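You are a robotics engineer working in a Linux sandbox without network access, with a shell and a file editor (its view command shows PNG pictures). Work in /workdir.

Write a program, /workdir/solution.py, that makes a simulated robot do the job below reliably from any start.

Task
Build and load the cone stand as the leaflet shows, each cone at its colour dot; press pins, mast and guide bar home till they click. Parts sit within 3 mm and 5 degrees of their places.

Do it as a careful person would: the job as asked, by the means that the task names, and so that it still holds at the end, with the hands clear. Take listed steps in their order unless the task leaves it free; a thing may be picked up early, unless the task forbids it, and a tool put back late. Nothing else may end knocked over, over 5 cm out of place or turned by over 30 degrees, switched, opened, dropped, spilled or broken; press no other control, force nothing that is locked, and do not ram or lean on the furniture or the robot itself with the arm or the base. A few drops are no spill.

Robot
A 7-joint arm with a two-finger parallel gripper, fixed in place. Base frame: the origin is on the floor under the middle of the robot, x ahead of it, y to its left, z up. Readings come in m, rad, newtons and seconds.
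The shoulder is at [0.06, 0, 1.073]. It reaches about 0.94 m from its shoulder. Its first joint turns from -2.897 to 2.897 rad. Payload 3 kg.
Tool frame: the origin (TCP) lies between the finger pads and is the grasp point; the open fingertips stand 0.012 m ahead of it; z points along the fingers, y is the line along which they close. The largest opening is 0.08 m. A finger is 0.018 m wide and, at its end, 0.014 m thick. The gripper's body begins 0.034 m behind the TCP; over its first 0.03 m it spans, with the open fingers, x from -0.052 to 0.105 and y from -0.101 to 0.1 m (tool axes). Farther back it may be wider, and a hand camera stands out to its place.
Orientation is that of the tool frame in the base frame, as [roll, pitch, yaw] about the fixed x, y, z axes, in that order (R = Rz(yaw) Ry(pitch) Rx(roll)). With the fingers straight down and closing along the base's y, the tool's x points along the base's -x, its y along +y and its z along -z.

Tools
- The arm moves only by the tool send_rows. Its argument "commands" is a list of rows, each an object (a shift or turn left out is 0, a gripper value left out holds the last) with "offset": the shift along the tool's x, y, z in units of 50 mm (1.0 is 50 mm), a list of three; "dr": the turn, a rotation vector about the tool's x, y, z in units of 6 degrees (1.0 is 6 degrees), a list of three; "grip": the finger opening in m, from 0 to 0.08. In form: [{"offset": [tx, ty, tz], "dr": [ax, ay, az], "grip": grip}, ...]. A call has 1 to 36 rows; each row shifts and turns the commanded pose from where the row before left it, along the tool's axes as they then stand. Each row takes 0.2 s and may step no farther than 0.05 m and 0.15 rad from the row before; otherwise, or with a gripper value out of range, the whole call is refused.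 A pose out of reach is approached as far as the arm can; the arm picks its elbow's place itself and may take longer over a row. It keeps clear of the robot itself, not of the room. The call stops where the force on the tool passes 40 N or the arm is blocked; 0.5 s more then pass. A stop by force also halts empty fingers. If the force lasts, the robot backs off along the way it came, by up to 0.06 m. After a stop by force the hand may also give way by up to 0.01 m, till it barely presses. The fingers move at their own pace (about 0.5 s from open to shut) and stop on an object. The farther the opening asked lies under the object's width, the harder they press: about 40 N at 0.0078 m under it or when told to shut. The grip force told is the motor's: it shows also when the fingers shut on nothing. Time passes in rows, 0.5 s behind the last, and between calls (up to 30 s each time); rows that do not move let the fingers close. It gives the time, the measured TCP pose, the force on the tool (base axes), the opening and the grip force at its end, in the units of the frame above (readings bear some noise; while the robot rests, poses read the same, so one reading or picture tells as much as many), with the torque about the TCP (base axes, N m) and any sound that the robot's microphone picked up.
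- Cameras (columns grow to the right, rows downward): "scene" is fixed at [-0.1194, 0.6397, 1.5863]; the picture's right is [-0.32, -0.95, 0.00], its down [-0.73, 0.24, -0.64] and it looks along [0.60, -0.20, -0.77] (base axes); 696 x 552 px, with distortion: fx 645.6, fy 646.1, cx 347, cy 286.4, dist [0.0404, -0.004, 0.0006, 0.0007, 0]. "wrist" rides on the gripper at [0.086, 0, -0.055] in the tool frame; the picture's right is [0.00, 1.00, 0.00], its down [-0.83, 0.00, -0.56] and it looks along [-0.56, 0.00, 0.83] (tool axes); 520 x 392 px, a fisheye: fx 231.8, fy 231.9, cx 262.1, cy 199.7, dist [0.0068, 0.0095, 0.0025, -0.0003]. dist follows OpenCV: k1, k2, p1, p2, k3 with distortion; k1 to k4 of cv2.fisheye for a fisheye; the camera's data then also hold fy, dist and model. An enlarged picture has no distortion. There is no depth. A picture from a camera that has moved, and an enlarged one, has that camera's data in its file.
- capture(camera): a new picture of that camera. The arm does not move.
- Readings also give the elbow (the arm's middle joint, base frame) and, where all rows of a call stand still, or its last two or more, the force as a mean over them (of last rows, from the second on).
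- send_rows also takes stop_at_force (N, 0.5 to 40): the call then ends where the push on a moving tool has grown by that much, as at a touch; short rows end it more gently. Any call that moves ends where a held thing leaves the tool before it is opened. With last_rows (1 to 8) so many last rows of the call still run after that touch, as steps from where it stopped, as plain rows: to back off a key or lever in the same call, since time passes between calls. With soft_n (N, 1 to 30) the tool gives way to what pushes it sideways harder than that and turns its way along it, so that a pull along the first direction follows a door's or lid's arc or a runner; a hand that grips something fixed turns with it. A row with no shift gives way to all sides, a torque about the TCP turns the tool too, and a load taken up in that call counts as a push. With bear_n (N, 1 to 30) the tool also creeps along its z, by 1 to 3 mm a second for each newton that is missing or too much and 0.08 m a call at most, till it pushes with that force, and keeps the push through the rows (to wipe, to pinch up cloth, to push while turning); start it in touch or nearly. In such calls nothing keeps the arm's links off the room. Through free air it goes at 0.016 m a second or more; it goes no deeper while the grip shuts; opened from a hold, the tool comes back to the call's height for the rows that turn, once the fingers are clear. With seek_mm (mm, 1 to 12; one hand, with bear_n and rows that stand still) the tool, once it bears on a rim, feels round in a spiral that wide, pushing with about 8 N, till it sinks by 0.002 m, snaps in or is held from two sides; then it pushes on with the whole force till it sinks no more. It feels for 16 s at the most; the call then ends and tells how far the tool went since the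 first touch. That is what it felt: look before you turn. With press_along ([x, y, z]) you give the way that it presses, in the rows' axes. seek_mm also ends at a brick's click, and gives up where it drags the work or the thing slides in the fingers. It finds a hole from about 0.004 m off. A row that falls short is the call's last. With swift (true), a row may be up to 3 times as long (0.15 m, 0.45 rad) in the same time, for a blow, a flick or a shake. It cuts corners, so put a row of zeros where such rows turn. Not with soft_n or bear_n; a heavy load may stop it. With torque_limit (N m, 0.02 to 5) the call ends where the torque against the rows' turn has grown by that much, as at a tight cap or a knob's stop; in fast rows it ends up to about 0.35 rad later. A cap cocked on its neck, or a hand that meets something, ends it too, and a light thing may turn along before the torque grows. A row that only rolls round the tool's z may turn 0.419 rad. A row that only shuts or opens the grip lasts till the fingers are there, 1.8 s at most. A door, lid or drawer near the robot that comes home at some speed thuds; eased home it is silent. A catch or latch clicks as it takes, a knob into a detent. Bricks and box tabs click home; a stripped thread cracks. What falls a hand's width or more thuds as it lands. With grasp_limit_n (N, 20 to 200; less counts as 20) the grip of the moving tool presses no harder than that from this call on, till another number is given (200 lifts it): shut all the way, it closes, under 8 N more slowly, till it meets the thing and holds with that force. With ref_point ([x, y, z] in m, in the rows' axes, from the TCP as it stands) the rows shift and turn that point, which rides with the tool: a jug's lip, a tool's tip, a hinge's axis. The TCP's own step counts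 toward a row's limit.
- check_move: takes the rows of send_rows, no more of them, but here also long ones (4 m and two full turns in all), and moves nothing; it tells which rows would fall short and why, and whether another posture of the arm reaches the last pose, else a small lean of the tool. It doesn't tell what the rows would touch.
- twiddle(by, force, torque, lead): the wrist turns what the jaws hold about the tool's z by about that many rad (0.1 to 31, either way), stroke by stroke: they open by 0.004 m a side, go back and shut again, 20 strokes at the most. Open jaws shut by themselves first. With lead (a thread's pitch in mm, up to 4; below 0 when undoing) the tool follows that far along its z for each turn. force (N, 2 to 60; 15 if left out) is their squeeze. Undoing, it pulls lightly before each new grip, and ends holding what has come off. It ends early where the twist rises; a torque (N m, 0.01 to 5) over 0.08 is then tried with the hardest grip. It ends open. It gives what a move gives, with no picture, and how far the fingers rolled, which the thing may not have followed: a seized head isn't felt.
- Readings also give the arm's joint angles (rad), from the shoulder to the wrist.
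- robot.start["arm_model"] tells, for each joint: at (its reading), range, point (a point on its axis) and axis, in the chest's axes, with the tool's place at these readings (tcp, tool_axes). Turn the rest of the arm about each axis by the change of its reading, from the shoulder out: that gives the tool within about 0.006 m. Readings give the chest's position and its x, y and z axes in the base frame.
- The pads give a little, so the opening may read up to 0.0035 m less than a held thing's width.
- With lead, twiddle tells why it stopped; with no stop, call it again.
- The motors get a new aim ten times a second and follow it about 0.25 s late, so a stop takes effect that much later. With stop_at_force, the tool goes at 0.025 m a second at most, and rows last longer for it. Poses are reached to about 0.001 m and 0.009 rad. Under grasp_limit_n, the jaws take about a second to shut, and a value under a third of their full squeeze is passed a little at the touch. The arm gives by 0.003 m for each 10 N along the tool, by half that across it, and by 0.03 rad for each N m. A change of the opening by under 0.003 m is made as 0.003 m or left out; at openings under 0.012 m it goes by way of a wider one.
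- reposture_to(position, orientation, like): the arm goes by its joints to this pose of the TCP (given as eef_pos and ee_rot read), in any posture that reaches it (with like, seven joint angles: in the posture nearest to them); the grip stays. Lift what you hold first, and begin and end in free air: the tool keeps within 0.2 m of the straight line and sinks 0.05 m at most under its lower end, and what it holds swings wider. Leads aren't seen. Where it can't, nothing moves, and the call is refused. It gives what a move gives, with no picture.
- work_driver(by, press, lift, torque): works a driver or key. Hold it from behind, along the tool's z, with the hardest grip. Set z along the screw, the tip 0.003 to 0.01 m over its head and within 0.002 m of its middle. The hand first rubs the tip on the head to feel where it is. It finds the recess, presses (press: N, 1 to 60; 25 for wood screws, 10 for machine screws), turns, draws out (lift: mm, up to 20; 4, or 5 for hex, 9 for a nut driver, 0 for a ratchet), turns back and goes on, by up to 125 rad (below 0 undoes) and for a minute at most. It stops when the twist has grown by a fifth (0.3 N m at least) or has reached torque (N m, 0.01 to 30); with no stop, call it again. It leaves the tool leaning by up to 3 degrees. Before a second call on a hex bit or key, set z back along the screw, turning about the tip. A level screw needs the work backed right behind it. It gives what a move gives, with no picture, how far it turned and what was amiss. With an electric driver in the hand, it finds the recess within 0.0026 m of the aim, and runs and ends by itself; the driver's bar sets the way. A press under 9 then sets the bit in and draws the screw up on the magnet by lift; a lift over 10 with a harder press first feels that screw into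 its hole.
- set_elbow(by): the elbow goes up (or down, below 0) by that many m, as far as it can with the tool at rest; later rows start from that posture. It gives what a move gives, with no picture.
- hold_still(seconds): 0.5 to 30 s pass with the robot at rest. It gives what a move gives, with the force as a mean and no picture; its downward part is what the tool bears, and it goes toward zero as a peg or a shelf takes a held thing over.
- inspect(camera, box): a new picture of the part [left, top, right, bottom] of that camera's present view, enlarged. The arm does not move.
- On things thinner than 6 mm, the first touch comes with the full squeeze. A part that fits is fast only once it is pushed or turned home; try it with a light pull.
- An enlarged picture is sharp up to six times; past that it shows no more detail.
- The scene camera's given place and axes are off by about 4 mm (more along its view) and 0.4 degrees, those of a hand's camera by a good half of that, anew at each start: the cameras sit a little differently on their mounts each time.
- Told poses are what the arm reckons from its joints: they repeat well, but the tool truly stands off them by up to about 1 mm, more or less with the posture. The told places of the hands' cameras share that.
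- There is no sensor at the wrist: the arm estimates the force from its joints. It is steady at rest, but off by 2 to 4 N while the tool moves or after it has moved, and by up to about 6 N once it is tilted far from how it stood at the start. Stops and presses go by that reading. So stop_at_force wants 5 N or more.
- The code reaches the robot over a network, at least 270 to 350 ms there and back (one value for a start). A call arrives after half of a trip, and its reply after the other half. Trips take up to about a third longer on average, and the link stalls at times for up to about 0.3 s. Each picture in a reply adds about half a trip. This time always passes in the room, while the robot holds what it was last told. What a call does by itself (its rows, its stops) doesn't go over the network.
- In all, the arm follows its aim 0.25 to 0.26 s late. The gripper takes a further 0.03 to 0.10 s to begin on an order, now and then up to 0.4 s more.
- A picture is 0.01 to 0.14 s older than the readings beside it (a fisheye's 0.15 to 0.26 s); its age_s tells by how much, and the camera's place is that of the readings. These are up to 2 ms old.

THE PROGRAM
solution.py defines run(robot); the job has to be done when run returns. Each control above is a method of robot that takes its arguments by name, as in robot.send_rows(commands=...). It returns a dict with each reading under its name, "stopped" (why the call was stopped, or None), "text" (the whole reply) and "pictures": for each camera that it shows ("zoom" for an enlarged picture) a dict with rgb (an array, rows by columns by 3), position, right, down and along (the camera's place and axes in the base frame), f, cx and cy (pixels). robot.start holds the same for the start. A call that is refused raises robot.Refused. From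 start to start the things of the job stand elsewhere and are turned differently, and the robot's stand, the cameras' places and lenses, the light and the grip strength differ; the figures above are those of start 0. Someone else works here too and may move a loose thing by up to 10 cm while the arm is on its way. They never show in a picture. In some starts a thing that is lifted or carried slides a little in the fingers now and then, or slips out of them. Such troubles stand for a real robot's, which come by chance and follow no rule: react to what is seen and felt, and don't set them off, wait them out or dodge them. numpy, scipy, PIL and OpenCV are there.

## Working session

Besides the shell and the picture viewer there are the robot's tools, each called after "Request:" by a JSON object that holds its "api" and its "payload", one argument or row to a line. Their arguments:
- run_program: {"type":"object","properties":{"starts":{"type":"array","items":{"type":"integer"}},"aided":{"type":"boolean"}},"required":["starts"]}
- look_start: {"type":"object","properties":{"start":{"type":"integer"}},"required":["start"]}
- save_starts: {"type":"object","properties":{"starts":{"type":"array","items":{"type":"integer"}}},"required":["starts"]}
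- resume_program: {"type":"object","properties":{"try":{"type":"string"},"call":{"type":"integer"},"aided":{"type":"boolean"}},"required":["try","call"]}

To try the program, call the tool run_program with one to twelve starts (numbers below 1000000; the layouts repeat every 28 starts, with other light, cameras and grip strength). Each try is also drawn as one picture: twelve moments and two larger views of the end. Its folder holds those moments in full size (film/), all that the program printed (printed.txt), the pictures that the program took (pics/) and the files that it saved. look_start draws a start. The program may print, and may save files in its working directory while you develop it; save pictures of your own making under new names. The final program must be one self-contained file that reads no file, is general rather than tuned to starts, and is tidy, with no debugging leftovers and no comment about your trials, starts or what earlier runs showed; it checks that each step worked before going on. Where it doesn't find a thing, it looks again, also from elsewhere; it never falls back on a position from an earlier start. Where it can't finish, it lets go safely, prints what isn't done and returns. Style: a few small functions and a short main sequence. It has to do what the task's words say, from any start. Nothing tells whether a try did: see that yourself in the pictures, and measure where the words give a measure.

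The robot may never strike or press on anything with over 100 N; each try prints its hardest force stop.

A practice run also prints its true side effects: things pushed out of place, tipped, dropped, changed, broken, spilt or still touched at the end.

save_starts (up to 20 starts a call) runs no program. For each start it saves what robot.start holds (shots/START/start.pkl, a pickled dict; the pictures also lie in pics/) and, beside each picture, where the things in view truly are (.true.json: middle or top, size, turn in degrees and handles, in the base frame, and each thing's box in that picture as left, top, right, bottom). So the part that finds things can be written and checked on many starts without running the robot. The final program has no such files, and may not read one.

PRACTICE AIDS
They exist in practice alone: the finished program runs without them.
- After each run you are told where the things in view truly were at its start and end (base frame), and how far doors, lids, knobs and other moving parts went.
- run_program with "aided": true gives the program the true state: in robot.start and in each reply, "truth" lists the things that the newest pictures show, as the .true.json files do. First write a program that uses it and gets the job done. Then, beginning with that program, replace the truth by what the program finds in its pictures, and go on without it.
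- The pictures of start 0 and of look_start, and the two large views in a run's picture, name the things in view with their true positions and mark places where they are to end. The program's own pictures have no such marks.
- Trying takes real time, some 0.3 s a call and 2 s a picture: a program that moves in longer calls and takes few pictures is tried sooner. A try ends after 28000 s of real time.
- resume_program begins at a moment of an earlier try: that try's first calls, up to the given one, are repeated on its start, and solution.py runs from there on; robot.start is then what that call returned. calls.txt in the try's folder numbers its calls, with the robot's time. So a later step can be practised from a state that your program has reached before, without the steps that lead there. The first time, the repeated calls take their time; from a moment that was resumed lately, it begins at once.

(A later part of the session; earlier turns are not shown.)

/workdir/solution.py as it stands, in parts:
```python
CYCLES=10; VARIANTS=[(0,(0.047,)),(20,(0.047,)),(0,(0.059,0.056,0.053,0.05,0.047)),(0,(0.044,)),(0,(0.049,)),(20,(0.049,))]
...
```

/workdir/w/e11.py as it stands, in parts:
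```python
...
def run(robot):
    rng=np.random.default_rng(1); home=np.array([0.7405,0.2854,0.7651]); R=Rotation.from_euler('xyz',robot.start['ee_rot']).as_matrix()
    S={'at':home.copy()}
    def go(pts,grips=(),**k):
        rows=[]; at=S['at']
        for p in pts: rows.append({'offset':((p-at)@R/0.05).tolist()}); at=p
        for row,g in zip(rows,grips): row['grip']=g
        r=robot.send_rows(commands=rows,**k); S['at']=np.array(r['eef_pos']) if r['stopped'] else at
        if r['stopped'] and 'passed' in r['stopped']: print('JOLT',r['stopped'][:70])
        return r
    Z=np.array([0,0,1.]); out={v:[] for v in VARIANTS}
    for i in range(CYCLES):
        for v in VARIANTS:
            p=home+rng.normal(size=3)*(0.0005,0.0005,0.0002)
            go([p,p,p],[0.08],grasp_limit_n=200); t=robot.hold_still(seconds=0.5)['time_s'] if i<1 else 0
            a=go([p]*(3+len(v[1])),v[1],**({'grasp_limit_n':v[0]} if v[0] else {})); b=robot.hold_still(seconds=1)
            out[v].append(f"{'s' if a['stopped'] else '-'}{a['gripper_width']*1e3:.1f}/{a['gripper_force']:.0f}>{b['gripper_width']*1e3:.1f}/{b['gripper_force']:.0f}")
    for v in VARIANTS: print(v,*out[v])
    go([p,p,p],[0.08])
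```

Request:
{"api": "resume_program", "payload": {
  "try": "019_start29",
  "call": 167
}}

```text
start 29: the program ran to its end; ended at 648 s after 187 calls; force stops 0; side effects: none; picture: runs/028_start29/film.png
truly, at the start (base frame, m): felt pad middle [0.739, 0.414, 0.76], turned -45.0 degrees; cone holder middle [0.453, 0.374, 0.769], turned -165.0 degrees; overlock cone middle [0.215, 0.735, 0.804], turned -110.0 degrees; felt pad middle [0.804, 0.349, 0.76], turned -45.0 degrees; cone holder middle [0.511, 0.332, 0.769], turned -148.0 degrees; overlock cone middle [0.366, 0.73, 0.804], turned 131.0 degrees; felt pad middle [0.675, 0.35, 0.76], turned -45.0 degrees; cone holder middle [0.632, 0.277, 0.769], turned 80.0 degrees; overlock cone middle [0.318, 0.663, 0.804], turned -136.0 degrees; felt pad middle [0.74, 0.285, 0.76], turned -45.0 degrees; cone holder middle [0.654, 0.155, 0.769], turned 75.0 degrees; overlock cone middle [0.344, 0.854, 0.804], turned -123.0 degrees; spool pin middle [0.315, 0.513, 0.791], turned -45.0 degrees; spool pin middle [0.35, 0.477, 0.791], turned -45.0 degrees; spool pin middle [0.385, 0.442, 0.791], turned -45.0 degrees; spool pin middle [0.421, 0.407, 0.791], turned -45.0 degrees
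truly, at the end (base frame, m): felt pad middle [0.739, 0.414, 0.76], turned -45.0 degrees; cone holder middle [0.453, 0.374, 0.769], turned -165.0 degrees; overlock cone middle [0.215, 0.735, 0.804], turned -110.0 degrees; felt pad middle [0.804, 0.349, 0.76], turned -45.0 degrees; cone holder middle [0.511, 0.332, 0.769], turned -148.0 degrees; overlock cone middle [0.366, 0.73, 0.804], turned 131.0 degrees; felt pad middle [0.675, 0.35, 0.76], turned -45.0 degrees; cone holder middle [0.632, 0.277, 0.769], turned 80.0 degrees; overlock cone middle [0.318, 0.663, 0.804], turned -136.0 degrees; felt pad middle [0.739, 0.286, 0.76], turned -36.0 degrees; cone holder middle [0.654, 0.155, 0.769], turned 75.0 degrees; spool pin middle [0.565, 0.407, 0.798], turned -68.0 degrees; spool pin middle [0.509, 0.461, 0.798], turned -60.0 degrees; spool pin middle [0.454, 0.516, 0.798], turned 56.0 degrees; spool pin middle [0.399, 0.572, 0.798], turned -39.0 degrees; guide mast middle [0.689, 0.463, 0.854], turned -45.0 degrees
(0, (0.047,)) s45.9/4>45.9/5 s45.6/5>48.4/4 s48.4/4>46.8/4 s45.0/5>47.7/2 s47.1/0>45.0/22 s46.8/1>47.1/3 s47.4/0>47.7/3 s45.6/5>45.3/4 -47.7/3>47.7/3 s45.0/6>47.7/2
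(20, (0.047,)) s46.2/5>45.9/4 -47.4/2>47.4/3 -47.4/3>47.4/2 -47.4/3>47.4/3 -47.4/2>47.4/3 -47.4/2>47.4/2 -47.4/3>47.4/2 -47.4/3>47.4/3 -47.4/3>47.4/3 -47.4/2>47.4/3
(0, (0.059, 0.056, 0.053, 0.05, 0.047)) s45.6/5>45.3/4 s45.3/5>46.8/2 s45.3/4>46.8/4 s47.1/0>47.1/3 s45.3/4>48.0/4 s45.3/4>48.0/3 s45.3/5>47.4/3 s45.3/5>46.5/3 s47.4/5>46.5/4 s45.3/5>48.4/4
(0, (0.044,)) s39.4/14>42.2/23 -44.3/4>44.3/5 s39.1/14>45.3/4 s44.3/0>42.2/3 -45.0/4>45.0/4 s42.5/3>44.6/4 s39.1/13>40.6/18 -45.0/4>45.0/5 -45.0/4>45.0/5 -45.0/4>45.0/4
(0, (0.049,)) s47.1/4>50.5/1 s49.0/0>50.5/11 s47.7/4>47.7/3 s47.7/2>47.4/2 s48.4/3>48.0/2 -49.6/3>49.6/2 -49.6/3>49.6/3 s47.7/3>47.4/3 s47.7/3>47.4/3 s47.7/3>47.4/3
(20, (0.049,)) s47.4/3>47.4/3 s47.4/3>48.0/3 s49.0/1>49.9/2 s47.4/3>47.4/3 s47.4/3>43.4/12 s47.4/3>48.0/2 s43.4/12>49.6/9 -49.9/3>49.6/2 s47.4/3>48.4/3 s48.0/3>48.0/3
```

```bash
cd /workdir && sed -i 's/home=np.array(\[0.7405,0.2854,0.7651\])/home=np.array(robot.start["eef_pos"])/; s/go(\[p,p,p\],\[0.08\],grasp_limit_n=200); t=.*/go([p,p,p],[v[2]],grasp_limit_n=v[0] or 200)/' w/e11.py && (echo 'CYCLES=10; VARIANTS=[(20,(0.047,),0.08),(20,(0.046,),0.08),(20,(0.045,),0.08),(20,(0.048,),0.08),(20,(0.047,),0.064),(20,(0.044,),0.08)]'; cat w/e11.py) > solution.py; grep -n "CHOOSE felt\|grip 0.04" runs/016_start28/notes.txt runs/016_start30/notes.txt | head; grep -h "grip 0.00[78]" runs/016_start*/notes.txt | awk '{print $4}' | tr '\n' ' '
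```

```text
runs/016_start28/notes.txt:43:[89] CHOOSE felt pad [327.4  38.4 -15. ] cost 0.68 rise 0 60 0
runs/016_start28/notes.txt:46:[94] grip 0.0452 3.2
runs/016_start30/notes.txt:44:[97] CHOOSE felt pad [328.4  38.8 -15. ] cost 0.68 rise 0 60 0
runs/016_start30/notes.txt:47:[102] grip 0.0456 3.7
runs/016_start30/notes.txt:51:[112] CHOOSE felt pad [236.2  38.7 -15. ] cost 0.68 rise 0 75 0
runs/016_start30/notes.txt:53:[117] grip 0.0473 2.9
runs/016_start30/notes.txt:57:[127] CHOOSE felt pad [328.8 129.  -15. ] cost 0.68 rise 0 60 0
runs/016_start30/notes.txt:60:[132] grip 0.0459 3.6
runs/016_start30/notes.txt:64:[142] CHOOSE felt pad [236.1 128.9 -15. ] cost 0.84 rise 0 180 0
runs/016_start30/notes.txt:66:[147] grip 0.0479 2.9
28.6 28.8 29.4 28.7 30.2 30.0 29.5 30.2 37.1 37.2 36.9 37.3 36.0 36.2 36.0 36.0 37.6 38.1 37.9 38.2 35.1 35.4 35.3 34.9 
```

Request:
{"api": "resume_program", "payload": {
  "try": "019_start29",
  "call": 167
}}

```text
start 29: the program ran to its end; ended at 667 s after 181 calls; force stops 0; side effects: none; picture: runs/029_start29/film.png
truly, at the start (base frame, m): felt pad middle [0.739, 0.414, 0.76], turned -45.0 degrees; cone holder middle [0.453, 0.374, 0.769], turned -165.0 degrees; overlock cone middle [0.215, 0.735, 0.804], turned -110.0 degrees; felt pad middle [0.804, 0.349, 0.76], turned -45.0 degrees; cone holder middle [0.511, 0.332, 0.769], turned -148.0 degrees; overlock cone middle [0.366, 0.73, 0.804], turned 131.0 degrees; felt pad middle [0.675, 0.35, 0.76], turned -45.0 degrees; cone holder middle [0.632, 0.277, 0.769], turned 80.0 degrees; overlock cone middle [0.318, 0.663, 0.804], turned -136.0 degrees; felt pad middle [0.74, 0.285, 0.76], turned -45.0 degrees; cone holder middle [0.654, 0.155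, 0.769], turned 75.0 degrees; overlock cone middle [0.344, 0.854, 0.804], turned -123.0 degrees; spool pin middle [0.315, 0.513, 0.791], turned -45.0 degrees; spool pin middle [0.35, 0.477, 0.791], turned -45.0 degrees; spool pin middle [0.385, 0.442, 0.791], turned -45.0 degrees; spool pin middle [0.421, 0.407, 0.791], turned -45.0 degrees
truly, at the end (base frame, m): felt pad middle [0.739, 0.414, 0.76], turned -45.0 degrees; cone holder middle [0.453, 0.374, 0.769], turned -165.0 degrees; overlock cone middle [0.215, 0.735, 0.804], turned -110.0 degrees; felt pad middle [0.804, 0.349, 0.76], turned -45.0 degrees; cone holder middle [0.511, 0.332, 0.769], turned -148.0 degrees; overlock cone middle [0.366, 0.73, 0.804], turned 131.0 degrees; felt pad middle [0.675, 0.35, 0.76], turned -45.0 degrees; cone holder middle [0.632, 0.277, 0.769], turned 80.0 degrees; overlock cone middle [0.318, 0.663, 0.804], turned -136.0 degrees; felt pad middle [0.742, 0.286, 0.76], turned -37.0 degrees; cone holder middle [0.654, 0.155, 0.769], turned 75.0 degrees; spool pin middle [0.565, 0.407, 0.798], turned -68.0 degrees; spool pin middle [0.509, 0.461, 0.798], turned -60.0 degrees; spool pin middle [0.454, 0.516, 0.798], turned 56.0 degrees; spool pin middle [0.399, 0.572, 0.798], turned -39.0 degrees; guide mast middle [0.689, 0.463, 0.854], turned -45.0 degrees
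(20, (0.047,), 0.08) s46.5/4>46.5/4 -47.7/3>47.4/2 -47.1/2>47.1/3 -47.4/3>47.4/2 -47.4/3>47.4/2 -47.4/3>47.4/2 -47.4/3>47.4/3 -47.4/2>47.4/3 s46.5/2>47.1/4 -47.4/2>47.4/3
(20, (0.046,), 0.08) s46.2/5>46.2/5 s45.3/2>45.9/3 s45.9/1>47.1/4 s40.3/12>46.8/3 s40.0/12>46.8/2 s45.9/1>46.8/3 s40.6/13>46.5/2 s45.6/0>46.5/3 s46.2/0>47.1/5 s45.6/4>45.3/4
(20, (0.045,), 0.08) s40.3/15>46.2/4 -45.3/4>45.3/3 s45.3/0>45.6/3 -45.3/4>45.3/4 -45.3/4>45.3/4 s45.0/5>45.0/4 -45.3/4>45.3/4 -45.3/4>45.3/4 -45.6/4>45.6/4 -45.3/4>45.6/4
(20, (0.048,), 0.08) -48.4/3>48.4/2 s48.0/3>48.0/3 s47.4/2>47.4/3 s47.7/4>47.7/2 s47.4/3>47.4/3 s47.7/2>47.7/2 s47.7/3>47.7/2 s47.7/2>47.7/2 s44.0/3>48.0/2 s48.0/0>48.4/3
(20, (0.047,), 0.064) s47.1/0>48.0/4 -47.7/3>47.7/2 s47.1/0>42.5/15 s46.8/3>46.5/3 s46.2/4>45.9/3 s46.2/2>45.6/23 -47.4/3>47.4/3 s46.2/4>45.9/4 s47.1/0>46.5/25 s47.1/0>47.7/3
(20, (0.044,), 0.08) s44.3/0>45.0/4 s39.1/14>45.0/4 s39.1/14>44.6/5 s39.4/15>45.3/5 s44.6/2>44.6/4 s43.4/5>43.4/6 s44.6/3>45.6/11 s38.7/14>45.3/4 s38.7/14>45.0/4 s39.1/14>44.6/7
```

```bash
cd /workdir && (echo 'CYCLES=8; VARIANTS=[(20,(0.047,),0.08),(20,(0.046,),0.08),(20,(0.045,),0.08),(20,(0.048,),0.08),(0,(0.047,),0.08)]'; cat w/e11.py) > solution.py; sed -n 90,95p runs/016_start28/calls.txt
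```

```text
90 152.4 s send_rows
91 152.7 s inspect
92 154.1 s send_rows
93 156.3 s send_rows
94 157.9 s send_rows
95 159.4 s send_rows
```

Request:
{"api": "resume_program", "payload": {
  "try": "016_start28",
  "call": 93
}}

```text
start 28: the program ran to its end; ended at 378 s after 121 calls; force stops 0; side effects: none; picture: runs/030_start28/film.png
truly, at the start (base frame, m): felt pad middle [0.739, 0.414, 0.76], turned -45.0 degrees; cone holder middle [0.623, 0.316, 0.769], turned -141.0 degrees; overlock cone middle [0.234, 0.712, 0.804], turned -45.0 degrees; felt pad middle [0.804, 0.349, 0.76], turned -45.0 degrees; cone holder middle [0.537, 0.318, 0.769], turned 0.0 degrees; overlock cone middle [0.365, 0.667, 0.804], turned -132.0 degrees; felt pad middle [0.675, 0.35, 0.76], turned -45.0 degrees; cone holder middle [0.634, 0.25, 0.769], turned -162.0 degrees; overlock cone middle [0.236, 0.584, 0.804], turned 112.0 degrees; felt pad middle [0.74, 0.285, 0.76], turned -45.0 degrees; cone holder middle [0.46, 0.341, 0.769], turned -146.0 degrees; overlock cone middle [0.3, 0.774, 0.804], turned -45.0 degrees; spool pin middle [0.315, 0.513, 0.791], turned -45.0 degrees; spool pin middle [0.35, 0.477, 0.791], turned -45.0 degrees; spool pin middle [0.385, 0.442, 0.791], turned -45.0 degrees; spool pin middle [0.421, 0.407, 0.791], turned -45.0 degrees
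truly, at the end (base frame, m): felt pad middle [0.739, 0.414, 0.76], turned -45.0 degrees; cone holder middle [0.623, 0.316, 0.769], turned -141.0 degrees; overlock cone middle [0.234, 0.712, 0.804], turned -45.0 degrees; felt pad middle [0.804, 0.349, 0.76], turned -45.0 degrees; cone holder middle [0.537, 0.318, 0.769], turned 0.0 degrees; overlock cone middle [0.365, 0.667, 0.804], turned -132.0 degrees; felt pad middle [0.675, 0.35, 0.76], turned -45.0 degrees; cone holder middle [0.634, 0.25, 0.769], turned -162.0 degrees; overlock cone middle [0.236, 0.584, 0.804], turned 112.0 degrees; felt pad middle [0.74, 0.284, 0.76], turned -39.0 degrees; cone holder middle [0.46, 0.341, 0.769], turned -146.0 degrees; overlock cone middle [0.3, 0.774, 0.804], turned -45.0 degrees; spool pin middle [0.399, 0.572, 0.799], turned -60.0 degrees; spool pin middle [0.454, 0.516, 0.798], turned -60.0 degrees; spool pin middle [0.509, 0.461, 0.798], turned -75.0 degrees; spool pin middle [0.565, 0.407, 0.798], turned -45.0 degrees
(20, (0.047,), 0.08) s41.8/13>47.9/3 s47.1/3>47.1/3 s47.1/3>47.1/3 s47.1/3>47.1/3 -47.1/3>47.1/3 s47.1/3>47.1/2 s47.1/2>47.1/3 s42.6/14>47.9/2
(20, (0.046,), 0.08) s47.1/5>46.7/4 s44.8/6>44.8/5 s46.4/0>46.7/3 s46.0/0>46.7/5 s44.5/6>44.5/6 s44.8/6>44.8/5 s44.8/6>44.5/5 s45.6/0>46.7/3
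(20, (0.045,), 0.08) s44.5/6>44.1/6 s44.1/5>44.1/6 s44.1/6>44.1/5 s39.9/14>45.2/1 s44.5/6>44.1/6 s40.3/15>46.0/8 s39.9/14>46.4/6 s44.1/6>44.1/5
(20, (0.048,), 0.08) s48.3/0>48.6/3 s48.3/0>44.1/2 s47.1/3>47.1/3 s47.9/1>48.3/9 s46.4/4>49.8/4 s48.3/0>48.3/5 s46.4/5>46.4/5 s48.3/3>48.6/3
(0, (0.047,), 0.08) s45.6/5>45.2/4 s45.6/5>45.2/5 s46.0/4>45.6/4 s46.0/4>45.6/4 s46.0/4>45.6/4 s45.6/5>45.6/4 s45.2/4>47.1/3 s45.2/6>47.5/0
```

```bash
cd /workdir && cat > w/e12.py <<'EOF'
import numpy as np
from scipy.spatial.transform import Rotation
def run(robot):
    rng=np.random.default_rng(1); home=np.array(robot.start["eef_pos"]); R=Rotation.from_euler('xyz',robot.start['ee_rot']).as_matrix()
    S={'at':home.copy()}
    def go(pts,grips=(),**k):
        rows=[]; at=S['at']
        for p in pts:
            n=int(np.linalg.norm(p-at)/0.045)+1; rows+=[{'offset':((p-at)@R/0.05/n).tolist()} for _ in range(n)]; at=p
        for row,g in zip(rows,grips): row['grip']=g
        r=robot.send_rows(commands=rows,**k); S['at']=np.array(r['eef_pos']) if r['stopped'] else at
        if r['stopped'] and 'passed' in r['stopped']: print('JOLT',r['stopped'][:70])
        return r
    def pad():
        t=robot.capture(camera='wrist')['truth']
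        t=t if isinstance(t,list) else t.get('things',t)
        P=[np.array(x.get('middle') or x.get('top')) for x in t if 'felt' in str(x.get('name',x))]
        return min(P,key=lambda p:np.linalg.norm((p-home)[:2]))
    Z=np.array([0,0,1.]); out={v:[] for v in VARIANTS}
    try:
      for i in range(CYCLES):
        for v in VARIANTS:
            p=home+rng.normal(size=3)*(0.0005,0.0005,0.0002)
            go([p,p],[0.08]); a=go([p]*4,v[1],grasp_limit_n=v[0])
            if a['stopped'] and v[2]: a2=go([p]*v[2])
            up=p+Z*0.06; side=up+np.array([-0.06,0.06,0]); n=0
            b=go([p+Z*0.025,up,up,(up+side)/2,side,side,(up+side)/2,up,up])
            while b['stopped'] and n<4: b=go([up,up,up]); n+=1
            q=pad(); held=q[2]>home[2]+0.03
            out[v].append(f"{'s' if a['stopped'] else '-'}{a['gripper_width']*1e3:.1f}>{n}{'H' if held else '_'}{b['gripper_width']*1e3:.1f}/{b['gripper_force']:.0f}"+(f"({(q[2]-up[2])*1e3:.0f})" if held else ''))
            if held:
                back=home-(q-up)*(1,1,0)+(OFF if 'OFF' in globals() else 0)
                go([back+Z*0.025,back+Z*0.012,back+Z*0.012]); go([back+Z*0.001]*2,stop_at_force=6); go([S['at']]*3,[0.08])
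            else:
                if np.linalg.norm((q-home)[:2])>0.006: print('lost',q); return
                go([up]*3,[0.08])
    finally:
      for v in VARIANTS: print(v,*out[v])
EOF
(echo 'CYCLES=7; VARIANTS=[(20,(0.047,),3),(20,(0.0505,),3),(20,(0.052,),3),(200,(0.051,),3),(20,(0.053,),3)]'; cat w/e12.py) > solution.py; python3 -c "
import json;d=json.load(open('shots/0/pics/000_wrist.true.json')) if False else None
import glob;f=glob.glob('shots/*/**/*.true.json',recursive=True)[0];print(open(f).read()[:400])"
```

```text
{"time_s": 0.0, "things": [{"name": "felt pad", "centre": [0.704, 0.378, 0.76], "size": [0.053, 0.056, 0.008], "yaw": -45.0, "tilt": 0, "foot_top_z": [0.756, 0.764], "box": [374, 217, 395, 237]}, {"name": "cone holder", "centre": [0.486, 0.276, 0.769], "size": [0.034, 0.034, 0.04], "yaw": 11.0, "tilt": 0, "foot_top_z": [0.749, 0.789], "box": [358, 131, 382, 155]}, {"name": "overlock cone", "centre
```

Request:
{"api": "resume_program", "payload": {
  "try": "016_start28",
  "call": 93,
  "aided": true
}}

```text
start 28: the program crashed; ended at 165 s after 5 calls; force stops 0; side effects: none; picture: runs/031_start28/film.png
truly, at the start (base frame, m): felt pad middle [0.739, 0.414, 0.76], turned -45.0 degrees; cone holder middle [0.623, 0.316, 0.769], turned -141.0 degrees; overlock cone middle [0.234, 0.712, 0.804], turned -45.0 degrees; felt pad middle [0.804, 0.349, 0.76], turned -45.0 degrees; cone holder middle [0.537, 0.318, 0.769], turned 0.0 degrees; overlock cone middle [0.365, 0.667, 0.804], turned -132.0 degrees; felt pad middle [0.675, 0.35, 0.76], turned -45.0 degrees; cone holder middle [0.634, 0.25, 0.769], turned -162.0 degrees; overlock cone middle [0.236, 0.584, 0.804], turned 112.0 degrees; felt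 pad middle [0.74, 0.285, 0.76], turned -45.0 degrees; cone holder middle [0.46, 0.341, 0.769], turned -146.0 degrees; overlock cone middle [0.3, 0.774, 0.804], turned -45.0 degrees; spool pin middle [0.315, 0.513, 0.791], turned -45.0 degrees; spool pin middle [0.35, 0.477, 0.791], turned -45.0 degrees; spool pin middle [0.385, 0.442, 0.791], turned -45.0 degrees; spool pin middle [0.421, 0.407, 0.791], turned -45.0 degrees
truly, at the end (base frame, m): felt pad middle [0.739, 0.414, 0.76], turned -45.0 degrees; cone holder middle [0.623, 0.316, 0.769], turned -141.0 degrees; overlock cone middle [0.234, 0.712, 0.804], turned -45.0 degrees; felt pad middle [0.804, 0.349, 0.76], turned -45.0 degrees; cone holder middle [0.537, 0.318, 0.769], turned 0.0 degrees; overlock cone middle [0.365, 0.667, 0.804], turned -132.0 degrees; felt pad middle [0.675, 0.35, 0.76], turned -45.0 degrees; cone holder middle [0.634, 0.25, 0.769], turned -162.0 degrees; overlock cone middle [0.236, 0.584, 0.804], turned 112.0 degrees; felt pad middle [0.74, 0.285, 0.76], turned -42.0 degrees; cone holder middle [0.46, 0.341, 0.769], turned -146.0 degrees; overlock cone middle [0.3, 0.774, 0.804], turned -45.0 degrees; spool pin middle [0.399, 0.572, 0.799], turned -60.0 degrees; spool pin middle [0.454, 0.516, 0.798], turned -60.0 degrees; spool pin middle [0.509, 0.461, 0.798], turned -75.0 degrees; spool pin middle [0.565, 0.407, 0.798], turned -45.0 degrees
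(20, (0.047,), 3)
(20, (0.0505,), 3)
(20, (0.052,), 3)
(200, (0.051,), 3)
(20, (0.053,), 3)
Traceback (most recent call last):
  File "solution.py", line 30, in run
    q=pad(); held=q[2]>home[2]+0.03
  File "solution.py", line 19, in pad
    return min(P,key=lambda p:np.linalg.norm((p-home)[:2]))
  File "solution.py", line 19, in <lambda>
    return min(P,key=lambda p:np.linalg.norm((p-home)[:2]))
                                              ~^~~~~
TypeError: unsupported operand type(s) for -: 'NoneType' and 'float'
```

```bash
cd /workdir && sed -i "s/x.get('middle') or x.get('top')/x['centre']/" w/e12.py && (echo 'CYCLES=7; VARIANTS=[(20,(0.047,),3),(20,(0.0505,),3),(20,(0.052,),3),(200,(0.051,),3),(20,(0.053,),3)]'; cat w/e12.py) > solution.py
```

```text
(no output)
```

Request:
{"api": "resume_program", "payload": {
  "try": "016_start28",
  "call": 93,
  "aided": true
}}

```text
start 28: the program ran to its end; ended at 428 s after 174 calls; force stops 0; side effects: none; picture: runs/032_start28/film.png
truly, at the start (base frame, m): felt pad middle [0.739, 0.414, 0.76], turned -45.0 degrees; cone holder middle [0.623, 0.316, 0.769], turned -141.0 degrees; overlock cone middle [0.234, 0.712, 0.804], turned -45.0 degrees; felt pad middle [0.804, 0.349, 0.76], turned -45.0 degrees; cone holder middle [0.537, 0.318, 0.769], turned 0.0 degrees; overlock cone middle [0.365, 0.667, 0.804], turned -132.0 degrees; felt pad middle [0.675, 0.35, 0.76], turned -45.0 degrees; cone holder middle [0.634, 0.25, 0.769], turned -162.0 degrees; overlock cone middle [0.236, 0.584, 0.804], turned 112.0 degrees; felt pad middle [0.74, 0.285, 0.76], turned -45.0 degrees; cone holder middle [0.46, 0.341, 0.769], turned -146.0 degrees; overlock cone middle [0.3, 0.774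, 0.804], turned -45.0 degrees; spool pin middle [0.315, 0.513, 0.791], turned -45.0 degrees; spool pin middle [0.35, 0.477, 0.791], turned -45.0 degrees; spool pin middle [0.385, 0.442, 0.791], turned -45.0 degrees; spool pin middle [0.421, 0.407, 0.791], turned -45.0 degrees
truly, at the end (base frame, m): felt pad middle [0.739, 0.414, 0.76], turned -45.0 degrees; cone holder middle [0.623, 0.316, 0.769], turned -141.0 degrees; overlock cone middle [0.234, 0.712, 0.804], turned -45.0 degrees; felt pad middle [0.804, 0.349, 0.76], turned -45.0 degrees; cone holder middle [0.537, 0.318, 0.769], turned 0.0 degrees; overlock cone middle [0.365, 0.667, 0.804], turned -132.0 degrees; felt pad middle [0.675, 0.35, 0.76], turned -45.0 degrees; cone holder middle [0.634, 0.25, 0.769], turned -162.0 degrees; overlock cone middle [0.236, 0.584, 0.804], turned 112.0 degrees; felt pad middle [0.745, 0.281, 0.764], turned -41.0 degrees; cone holder middle [0.46, 0.341, 0.769], turned -146.0 degrees; overlock cone middle [0.3, 0.774, 0.804], turned -45.0 degrees; spool pin middle [0.399, 0.572, 0.799], turned -60.0 degrees; spool pin middle [0.454, 0.516, 0.798], turned -60.0 degrees; spool pin middle [0.509, 0.461, 0.798], turned -75.0 degrees; spool pin middle [0.565, 0.407, 0.798], turned -45.0 degrees
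lost [0.745 0.281 0.764]
(20, (0.047,), 3) s41.8>0_46.7/0 s47.1>0H47.1/3(-5) s48.3>1_47.1/0 s47.1>0H47.1/3(-6) s47.1>0H47.1/3(-5)
(20, (0.0505,), 3) s48.6>1_50.9/0 s50.5>0H50.5/3(-6) s50.5>0_50.2/0 s50.2>0H50.2/3(-5) s49.0>0H49.0/3(-6)
(20, (0.052,), 3) -52.1>0H52.4/2(-11) -52.4>0H52.8/4(-5) -50.9>0H50.5/2(-5) -50.9>0H50.9/3(-6) s52.1>0H52.4/3(-4)
(200, (0.051,), 3) -51.3>1H50.9/2(-5) -51.7>0H51.7/3(-5) s50.5>0H50.9/3(-6) s50.5>0H50.9/3(-6) -51.7>1_50.5/0
(20, (0.053,), 3) -52.8>0H52.8/0(-5) -53.2>0H53.2/1(-5) -53.2>0H53.2/1(-5) -53.2>0H53.2/1(-5)
```

```bash
cd /workdir && python3 - <<'EOF'
s=open('w/e12.py').read()
s=s.replace("print('lost',q); return","print('lost',q); home=SPARE.pop()+home0*(0,0,1)+(home0-(0.74,0.285,0))*(1,1,0); go([up]*3,[0.08]); go([home+Z*0.06]*2); continue")
s=s.replace("S={'at':home.copy()}","S={'at':home.copy()}; home0=home.copy(); SPARE=[np.array([0.739,0.414,0]),np.array([0.675,0.35,0])]")
open('w/e12.py','w').write(s)
EOF
(echo 'CYCLES=16; VARIANTS=[(20,(0.052,),3),(20,(0.0525,),3),(20,(0.0515,),3)]'; cat w/e12.py) > solution.py
```

```text
(no output)
```

Request:
{"api": "resume_program", "payload": {
  "try": "016_start28",
  "call": 93,
  "aided": true
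}}

```text
start 28: the program ran to its end; ended at 698 s after 337 calls; force stops 0; side effects: none; picture: runs/033_start28/film.png
truly, at the start (base frame, m): felt pad middle [0.739, 0.414, 0.76], turned -45.0 degrees; cone holder middle [0.623, 0.316, 0.769], turned -141.0 degrees; overlock cone middle [0.234, 0.712, 0.804], turned -45.0 degrees; felt pad middle [0.804, 0.349, 0.76], turned -45.0 degrees; cone holder middle [0.537, 0.318, 0.769], turned 0.0 degrees; overlock cone middle [0.365, 0.667, 0.804], turned -132.0 degrees; felt pad middle [0.675, 0.35, 0.76], turned -45.0 degrees; cone holder middle [0.634, 0.25, 0.769], turned -162.0 degrees; overlock cone middle [0.236, 0.584, 0.804], turned 112.0 degrees; felt pad middle [0.74, 0.285, 0.76], turned -45.0 degrees; cone holder middle [0.46, 0.341, 0.769], turned -146.0 degrees; overlock cone middle [0.3, 0.774, 0.804], turned -45.0 degrees; spool pin middle [0.315, 0.513, 0.791], turned -45.0 degrees; spool pin middle [0.35, 0.477, 0.791], turned -45.0 degrees; spool pin middle [0.385, 0.442, 0.791], turned -45.0 degrees; spool pin middle [0.421, 0.407, 0.791], turned -45.0 degrees
truly, at the end (base frame, m): felt pad middle [0.739, 0.414, 0.76], turned -45.0 degrees; cone holder middle [0.623, 0.316, 0.769], turned -141.0 degrees; overlock cone middle [0.234, 0.712, 0.804], turned -45.0 degrees; felt pad middle [0.804, 0.349, 0.76], turned -45.0 degrees; cone holder middle [0.537, 0.318, 0.769], turned 0.0 degrees; overlock cone middle [0.365, 0.667, 0.804], turned -132.0 degrees; felt pad middle [0.674, 0.349, 0.765], turned -24.0 degrees; cone holder middle [0.634, 0.25, 0.769], turned -162.0 degrees; overlock cone middle [0.236, 0.584, 0.804], turned 112.0 degrees; felt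 pad middle [0.712, 0.349, 0.757], turned -55.0 degrees; cone holder middle [0.46, 0.341, 0.769], turned -146.0 degrees; overlock cone middle [0.3, 0.774, 0.804], turned -45.0 degrees; spool pin middle [0.399, 0.572, 0.799], turned -60.0 degrees; spool pin middle [0.454, 0.516, 0.798], turned -60.0 degrees; spool pin middle [0.509, 0.461, 0.798], turned -75.0 degrees; spool pin middle [0.565, 0.407, 0.798], turned -45.0 degrees
lost [0.703 0.324 0.764]
(20, (0.052,), 3) s51.7>0H52.4/2(-5) s50.9>0H50.9/1(-6) -52.4>0H52.8/3(-5) -52.4>0H52.8/3(-5) -50.9>0H50.9/3(-6) s51.7>0H52.8/3(-4) -52.8>1H52.4/2(-7) -50.5>0H50.5/2(-6) -50.9>0H50.2/1(-5) -52.8>0H52.8/3(-4) -50.9>0H50.9/3(-5) -52.8>0_52.1/0 -50.9>0H50.9/2(-6) -52.8>0H52.8/3(-5) -53.2>0_52.4/0 s50.5>0H50.5/3(1)
(20, (0.0525,), 3) -52.8>0H52.8/2(-5) -52.1>0H52.4/3(-5) -51.3>0H51.3/3(-6) -50.9>0H50.9/3(-6) -50.9>0H51.3/3(-6) -50.9>0H51.3/2(-5) -50.9>0H51.3/4(-5) -51.3>0H51.3/3(-5) s52.8>0H53.2/3(-4) -53.2>0H53.2/3(-5) -53.2>0H51.7/1(-5) -52.4>0H52.4/1(-5) -53.2>0H53.2/3(-5) -51.3>0H51.3/4(-5) -55.9>0_52.1/0 s50.5>0H52.4/2(1)
(20, (0.0515,), 3) s50.9>0H50.5/1(-4) s50.5>0H50.5/2(-5) -53.2>0_53.2/0 s50.9>0H50.9/3(-5) -53.2>0H50.5/1(-10) -52.1>0_51.7/0 -53.2>0_53.2/0 s51.3>0H50.9/3(-7) -52.1>0_51.7/0 s50.9>0H50.9/3(-5) -52.1>0H52.1/3(-6) -52.4>0H52.4/4(-5) s51.3>0H50.9/3(-6) s50.9>0H50.5/1(-5) s50.2>0H49.8/3(-5) s49.8>0_51.7/0
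```

Request:
{"api": "resume_program", "payload": {
  "try": "019_start29",
  "call": 167,
  "aided": true
}}

```text
start 29: the program ran to its end; ended at 889 s after 346 calls; force stops 0; side effects: none; picture: runs/034_start29/film.png
truly, at the start (base frame, m): felt pad middle [0.739, 0.414, 0.76], turned -45.0 degrees; cone holder middle [0.453, 0.374, 0.769], turned -165.0 degrees; overlock cone middle [0.215, 0.735, 0.804], turned -110.0 degrees; felt pad middle [0.804, 0.349, 0.76], turned -45.0 degrees; cone holder middle [0.511, 0.332, 0.769], turned -148.0 degrees; overlock cone middle [0.366, 0.73, 0.804], turned 131.0 degrees; felt pad middle [0.675, 0.35, 0.76], turned -45.0 degrees; cone holder middle [0.632, 0.277, 0.769], turned 80.0 degrees; overlock cone middle [0.318, 0.663, 0.804], turned -136.0 degrees; felt pad middle [0.74, 0.285, 0.76], turned -45.0 degrees; cone holder middle [0.654, 0.155, 0.769], turned 75.0 degrees; overlock cone middle [0.344, 0.854, 0.804], turned -123.0 degrees; spool pin middle [0.315, 0.513, 0.791], turned -45.0 degrees; spool pin middle [0.35, 0.477, 0.791], turned -45.0 degrees; spool pin middle [0.385, 0.442, 0.791], turned -45.0 degrees; spool pin middle [0.421, 0.407, 0.791], turned -45.0 degrees
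truly, at the end (base frame, m): felt pad middle [0.739, 0.414, 0.76], turned -45.0 degrees; cone holder middle [0.453, 0.374, 0.769], turned -165.0 degrees; overlock cone middle [0.215, 0.735, 0.804], turned -110.0 degrees; felt pad middle [0.804, 0.349, 0.76], turned -45.0 degrees; cone holder middle [0.511, 0.332, 0.769], turned -148.0 degrees; overlock cone middle [0.366, 0.73, 0.804], turned 131.0 degrees; felt pad middle [0.675, 0.35, 0.76], turned -45.0 degrees; cone holder middle [0.632, 0.277, 0.769], turned 80.0 degrees; overlock cone middle [0.318, 0.663, 0.804], turned -136.0 degrees; felt pad middle [0.74, 0.286, 0.76], turned -36.0 degrees; cone holder middle [0.654, 0.155, 0.769], turned 75.0 degrees; spool pin middle [0.565, 0.407, 0.798], turned -68.0 degrees; spool pin middle [0.509, 0.461, 0.798], turned -60.0 degrees; spool pin middle [0.454, 0.516, 0.798], turned 56.0 degrees; spool pin middle [0.399, 0.572, 0.798], turned -39.0 degrees; guide mast middle [0.689, 0.463, 0.854], turned -45.0 degrees
(20, (0.052,), 3) s51.2>0H51.2/2(-5) s51.5>0H51.8/2(-5) s51.2>0H51.2/2(-6) -52.7>0H52.7/3(-5) -52.1>0H52.7/3(-5) -52.4>0H52.7/3(-5) -52.1>0H52.1/2(-5) -52.4>0H52.1/1(-7) -51.2>0H50.8/2(-6) -50.8>0H50.8/3(-5) -50.8>0H50.8/2(-6) -50.8>0H50.8/4(-6) s51.2>0H50.5/2(-6) -50.8>0H50.8/3(-6) -50.8>0H50.8/3(-5) -50.8>0H50.8/3(-6)
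(20, (0.0525,), 3) s52.4>0H52.4/1(-4) s51.8>0H51.8/2(-5) -52.7>0H52.7/2(-5) -51.2>0H51.2/3(-6) -53.6>0_53.6/0 -51.2>0H51.2/3(-6) -51.2>0H51.2/3(-6) -51.2>0H51.2/3(-6) -53.0>0H53.0/3(-8) -51.2>0H51.2/3(-7) -51.2>0H51.2/2(-6) -53.3>0H53.3/2(-9) -52.4>0H52.7/2(-5) -53.0>0H53.3/2(-6) -53.3>0H53.3/3(-5) -51.2>0H51.2/3(-6)
(20, (0.0515,), 3) s50.2>0H49.9/2(-5) s50.5>0H50.5/2(-6) s51.5>0H51.5/1(-5) -52.4>0H52.4/3(-5) s51.2>0H52.4/3(-5) -52.4>0H52.4/3(-5) -51.5>0H52.1/3(-6) -52.1>0H52.1/2(-5) -51.8>0H52.1/3(-5) -52.4>0H52.4/4(-5) -52.1>0H52.1/3(-6) -52.4>0H52.4/3(-5) s51.5>0H51.5/1(-5) s51.2>0H52.1/3(-6) -52.1>0H52.1/3(-6) -52.1>0H52.1/3(-6)
```

```bash
cd /workdir && grep -v "^      " runs/019_start40/notes.txt | sed -n 1,200p | awk -F'[][]' '$2+0>=56 && $2+0<=430' | cut -c1-150 | grep -v "\] found" | head -120; ls runs/019_start40/film
```

```text
[74] PICK pin(15,-101,21|1^-65) cost 0.80 rise 0 100 1
[76] pick q 0.71 [-0.5  0.1  0.4] 0.7288
[79] grip 0.0077 34.6 [-0.5  0.2  0.4]
[79]   INJECT 10 of 11
[80]   STOPPED injected
[80] TROUBLE the arm was stopped on its way
[130] PICK pin(-118,3,38|4^98) cost 1.62 rise 0 98 4
[132] pick q 0.75 [-0.3 -0.1  0.3] 1.1226
[135] grip 0.0079 35.3 [-0.2  0.1  0.6]
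[137] hand q 0.74 0.74 [ 0.6  0.2 -0.2] [ 1.  -0.1 -0.2] [0.2 0.3 0. ] 0.0079 35.0
[140] down 3.6 of 0.0 [ 0.1 -0.1] [0.1, 0.5, 0.4] False 105 1
[141] press [0.1 0.4 3.6] [0.9, -0.8, 4.5] False
[142] press [0.6 0.3 3.6] [-0.3, -2.1, 9.5] False
[143]   HEARD snap
[143] press [-0.   0.4  0.7] [-0.6, -1.1, 8.8] True
[147] check q 0.73 [-1.   0.7  1. ] [ 0.3  0.  57.3]
[147] PICK pin(-35,-102,21|0^-133) cost 0.80 rise 0 92 0
[149] pick q 0.71 [-0.7  0.2  0.3] 1.1624
[152] grip 0.0079 34.6 [ 0.3  0.  -0.5]
[154] hand q 0.75 0.75 [ 1.1  0.2 -0.1] [ 1.2  0.2 -0.1] [-0.   0.1  0. ] 0.0079 35.0
[156] down 3.8 of 0.0 [-1.  0.] [-1.5, -2.2, 0.8] False 105 1
[157] press [0.  0.7 3.7] [-2.2, -1.7, 4.5] False
[158] press [0.  0.7 3.8] [-2.4, -2.1, 9.3] False
[159]   HEARD snap
[159] press [0.  0.5 0.5] [-2.3, 0.5, 9.9] True
[163] check q 0.73 [-1.2  2.6  0.8] [ 0.7 -1.5 57.3]
[163] PICK pin(-134,-102,21|0^178) cost 0.81 rise 0 133 0
[165] pick q 0.65 [-1.9  1.  -0.1] 2.0892
[168] grip 0.0077 35.0 [-0.5 -0.  -0.1]
[168]   INJECT 8 of 12
[169]   STOPPED injected
[169] TROUBLE the arm was stopped on its way
[219] PICK pin(94,-22,4|90^41) cost 7.89 rise 13 -139 40
[221] pick q 0.58 [ 0.5  0.2 -0.2] 0.3754
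[224] grip 0.0067 34.9 [ 0.6  0.6 -1.7]
[227] hand q 0.78 0.78 [-0.3  0.1  1.1] [ 0.  -0.4  1.4] [ 0.9  0.6 -0. ] 0.0067 33.9
[232] seek None
[232] down 11.0 of 0.0 [-3.  -0.6] [-0.8, 3.3, 5.2] False 0 49
[235] check q 0.18 [-0.3  4.3 -0.1] [ 1.1 -0.7 57.3]
[235] TROUBLE it is not where it was put
[285] PICK pin(4,-0,18|69^-180) cost 2.38 rise 6 0 21
[288] pick q 0.27 [-1.2 -0.1 -0.4] 1.0104
[291] grip 0.0068 34.7 [-0.2 -0.4 -0.2]
[292]   HEARD pop
[295] hand q 0.19 0.29 [-0.1  0.2 14. ] [ 45.7  -0.1 -56.9] [ -0.2 -66.6   0.1] 0.007 35.5
[295] TROUBLE there is no room to set it down
[349] PICK pin(1,1,9|83^-180) cost 3.71 rise 6 0 7
[352] pick q 0.54 [-0.9 -0.8 -0.3] 0.2096
[355] grip 0.0068 34.0 [-0.5 -0.1  0.1]
[357] hand q 0.59 0.59 [-0.5  0.1  0.8] [-0.5  0.2  0.2] [-0.9 -0.8 -0. ] 0.0068 35.0
[362] check q 0.45 [-0.5 -0.1 -0.2] [  0.4 -57.3  -0. ]
[362] PICK pin(-68,-159,-19|77^92) cost 4.39 rise 7 92 37
[364] pick q 0.23 [-3.  -1.3 -0.4] 0.9565
[364] FLIP
[364] PICK pin(180,-90,-18|90^-90) cost 7.57 rise 13 90 30
[366] pick q 0.69 [ 0.1 -1.3  0.3] 0.1024
[369] grip 0.0065 35.0 [-0.2 -0.6 -1.7]
[371] hand q 0.73 0.73 [0.3 0.2 0.1] [-0.1  0.4 -0.6] [-0.2 -0.6  0. ] 0.0065 34.8
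[376] down 3.7 of 0.0 [ 1.5 -0.2] [-1.1, 1.4, -6.5] False 0 61
[379] check q 0.72 [-0.   0.5  1. ] [-0.1  0.  57.3]
[379] PICK pin(39,1,29|0^166) cost 1.60 rise 0 90 0
[381] pick q 0.73 [-0.1 -0.3  0.5] 0.2766
[384] grip 0.0077 35.2 [-0.1  0.2 -0.1]
[386] hand q 0.71 0.71 [ 2.3  0.2 -1.7] [ 0.6  0.1 -1.7] [ 0.1 -1.3 -0. ] 0.0077 34.8
[391] down 2.8 of 0.0 [-0.3  0.2] [-2.2, -0.4, -2.6] False 90 1
[392] press [0.2 0.3 2.7] [-4.2, -2.4, 3.5] False
[393] press [0.1 0.2 2.2] [-4.7, -1.2, 9.1] False
[394]   HEARD snap
[394] press [0.6 0.2 0.3] [-3.6, -1.1, 9.8] True
[398] check q 0.74 [-0.5  3.   0.6] [ 0.3 -1.9 57.3]
[398] PICK pin(-71,-161,-19|103^-89) cost 1.97 rise 9 91 3
[400] pick q 0.51 [ 2.9 -1.2 -0.6] 1.8496
[403] grip 0.0065 34.9 [ 0.1  0.1 -2.5]
[407] hand q 0.52 0.53 [-2.8  0.2  3.1] [-2.5  0.2  1.3] [ 0.  -1.5  0. ] 0.0065 34.9
[409]   STOPPED stopped in row 2: the force on the tool passed its limit at 40 N (the readings are from after the stop); the commanded pose is now the
[412] check q 0.54 [-0.2 -0.8  0.2] [  0.1 -57.3  -0.1]
[412] PICK pin(210,-91,-18|90^-90) cost 7.50 rise 13 90 30
[414] pick q 0.69 [-0.1 -0.5  0.1] 0.0612
[417] grip 0.0067 34.8 [-0.2 -0.5 -2.1]
[419] hand q 0.73 0.73 [ 0.3  0.2 -0.1] [ 0.3  0.1 -0. ] [0.1 0.  0. ] 0.0067 35.2
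[424] down 1.8 of 0.0 [-1.   0.4] [0.0, 0.6, -5.7] False 0 60
[427] check q 0.71 [-0.3  0.3  0.2] [-0.6 -0.2 57.3]
[427] PICK pin(116,0,28|1^-161) cost 1.61 rise 0 75 1
[429] pick q 0.71 [-0.  -0.1  0.6] 0.4627
00_0s.png
01_45s.png
02_100s.png
03_159s.png
04_238s.png
05_334s.png
06_532s.png
07_732s.png
08_905s.png
09_1057s.png
10_1303s.png
11_1509s.png
```

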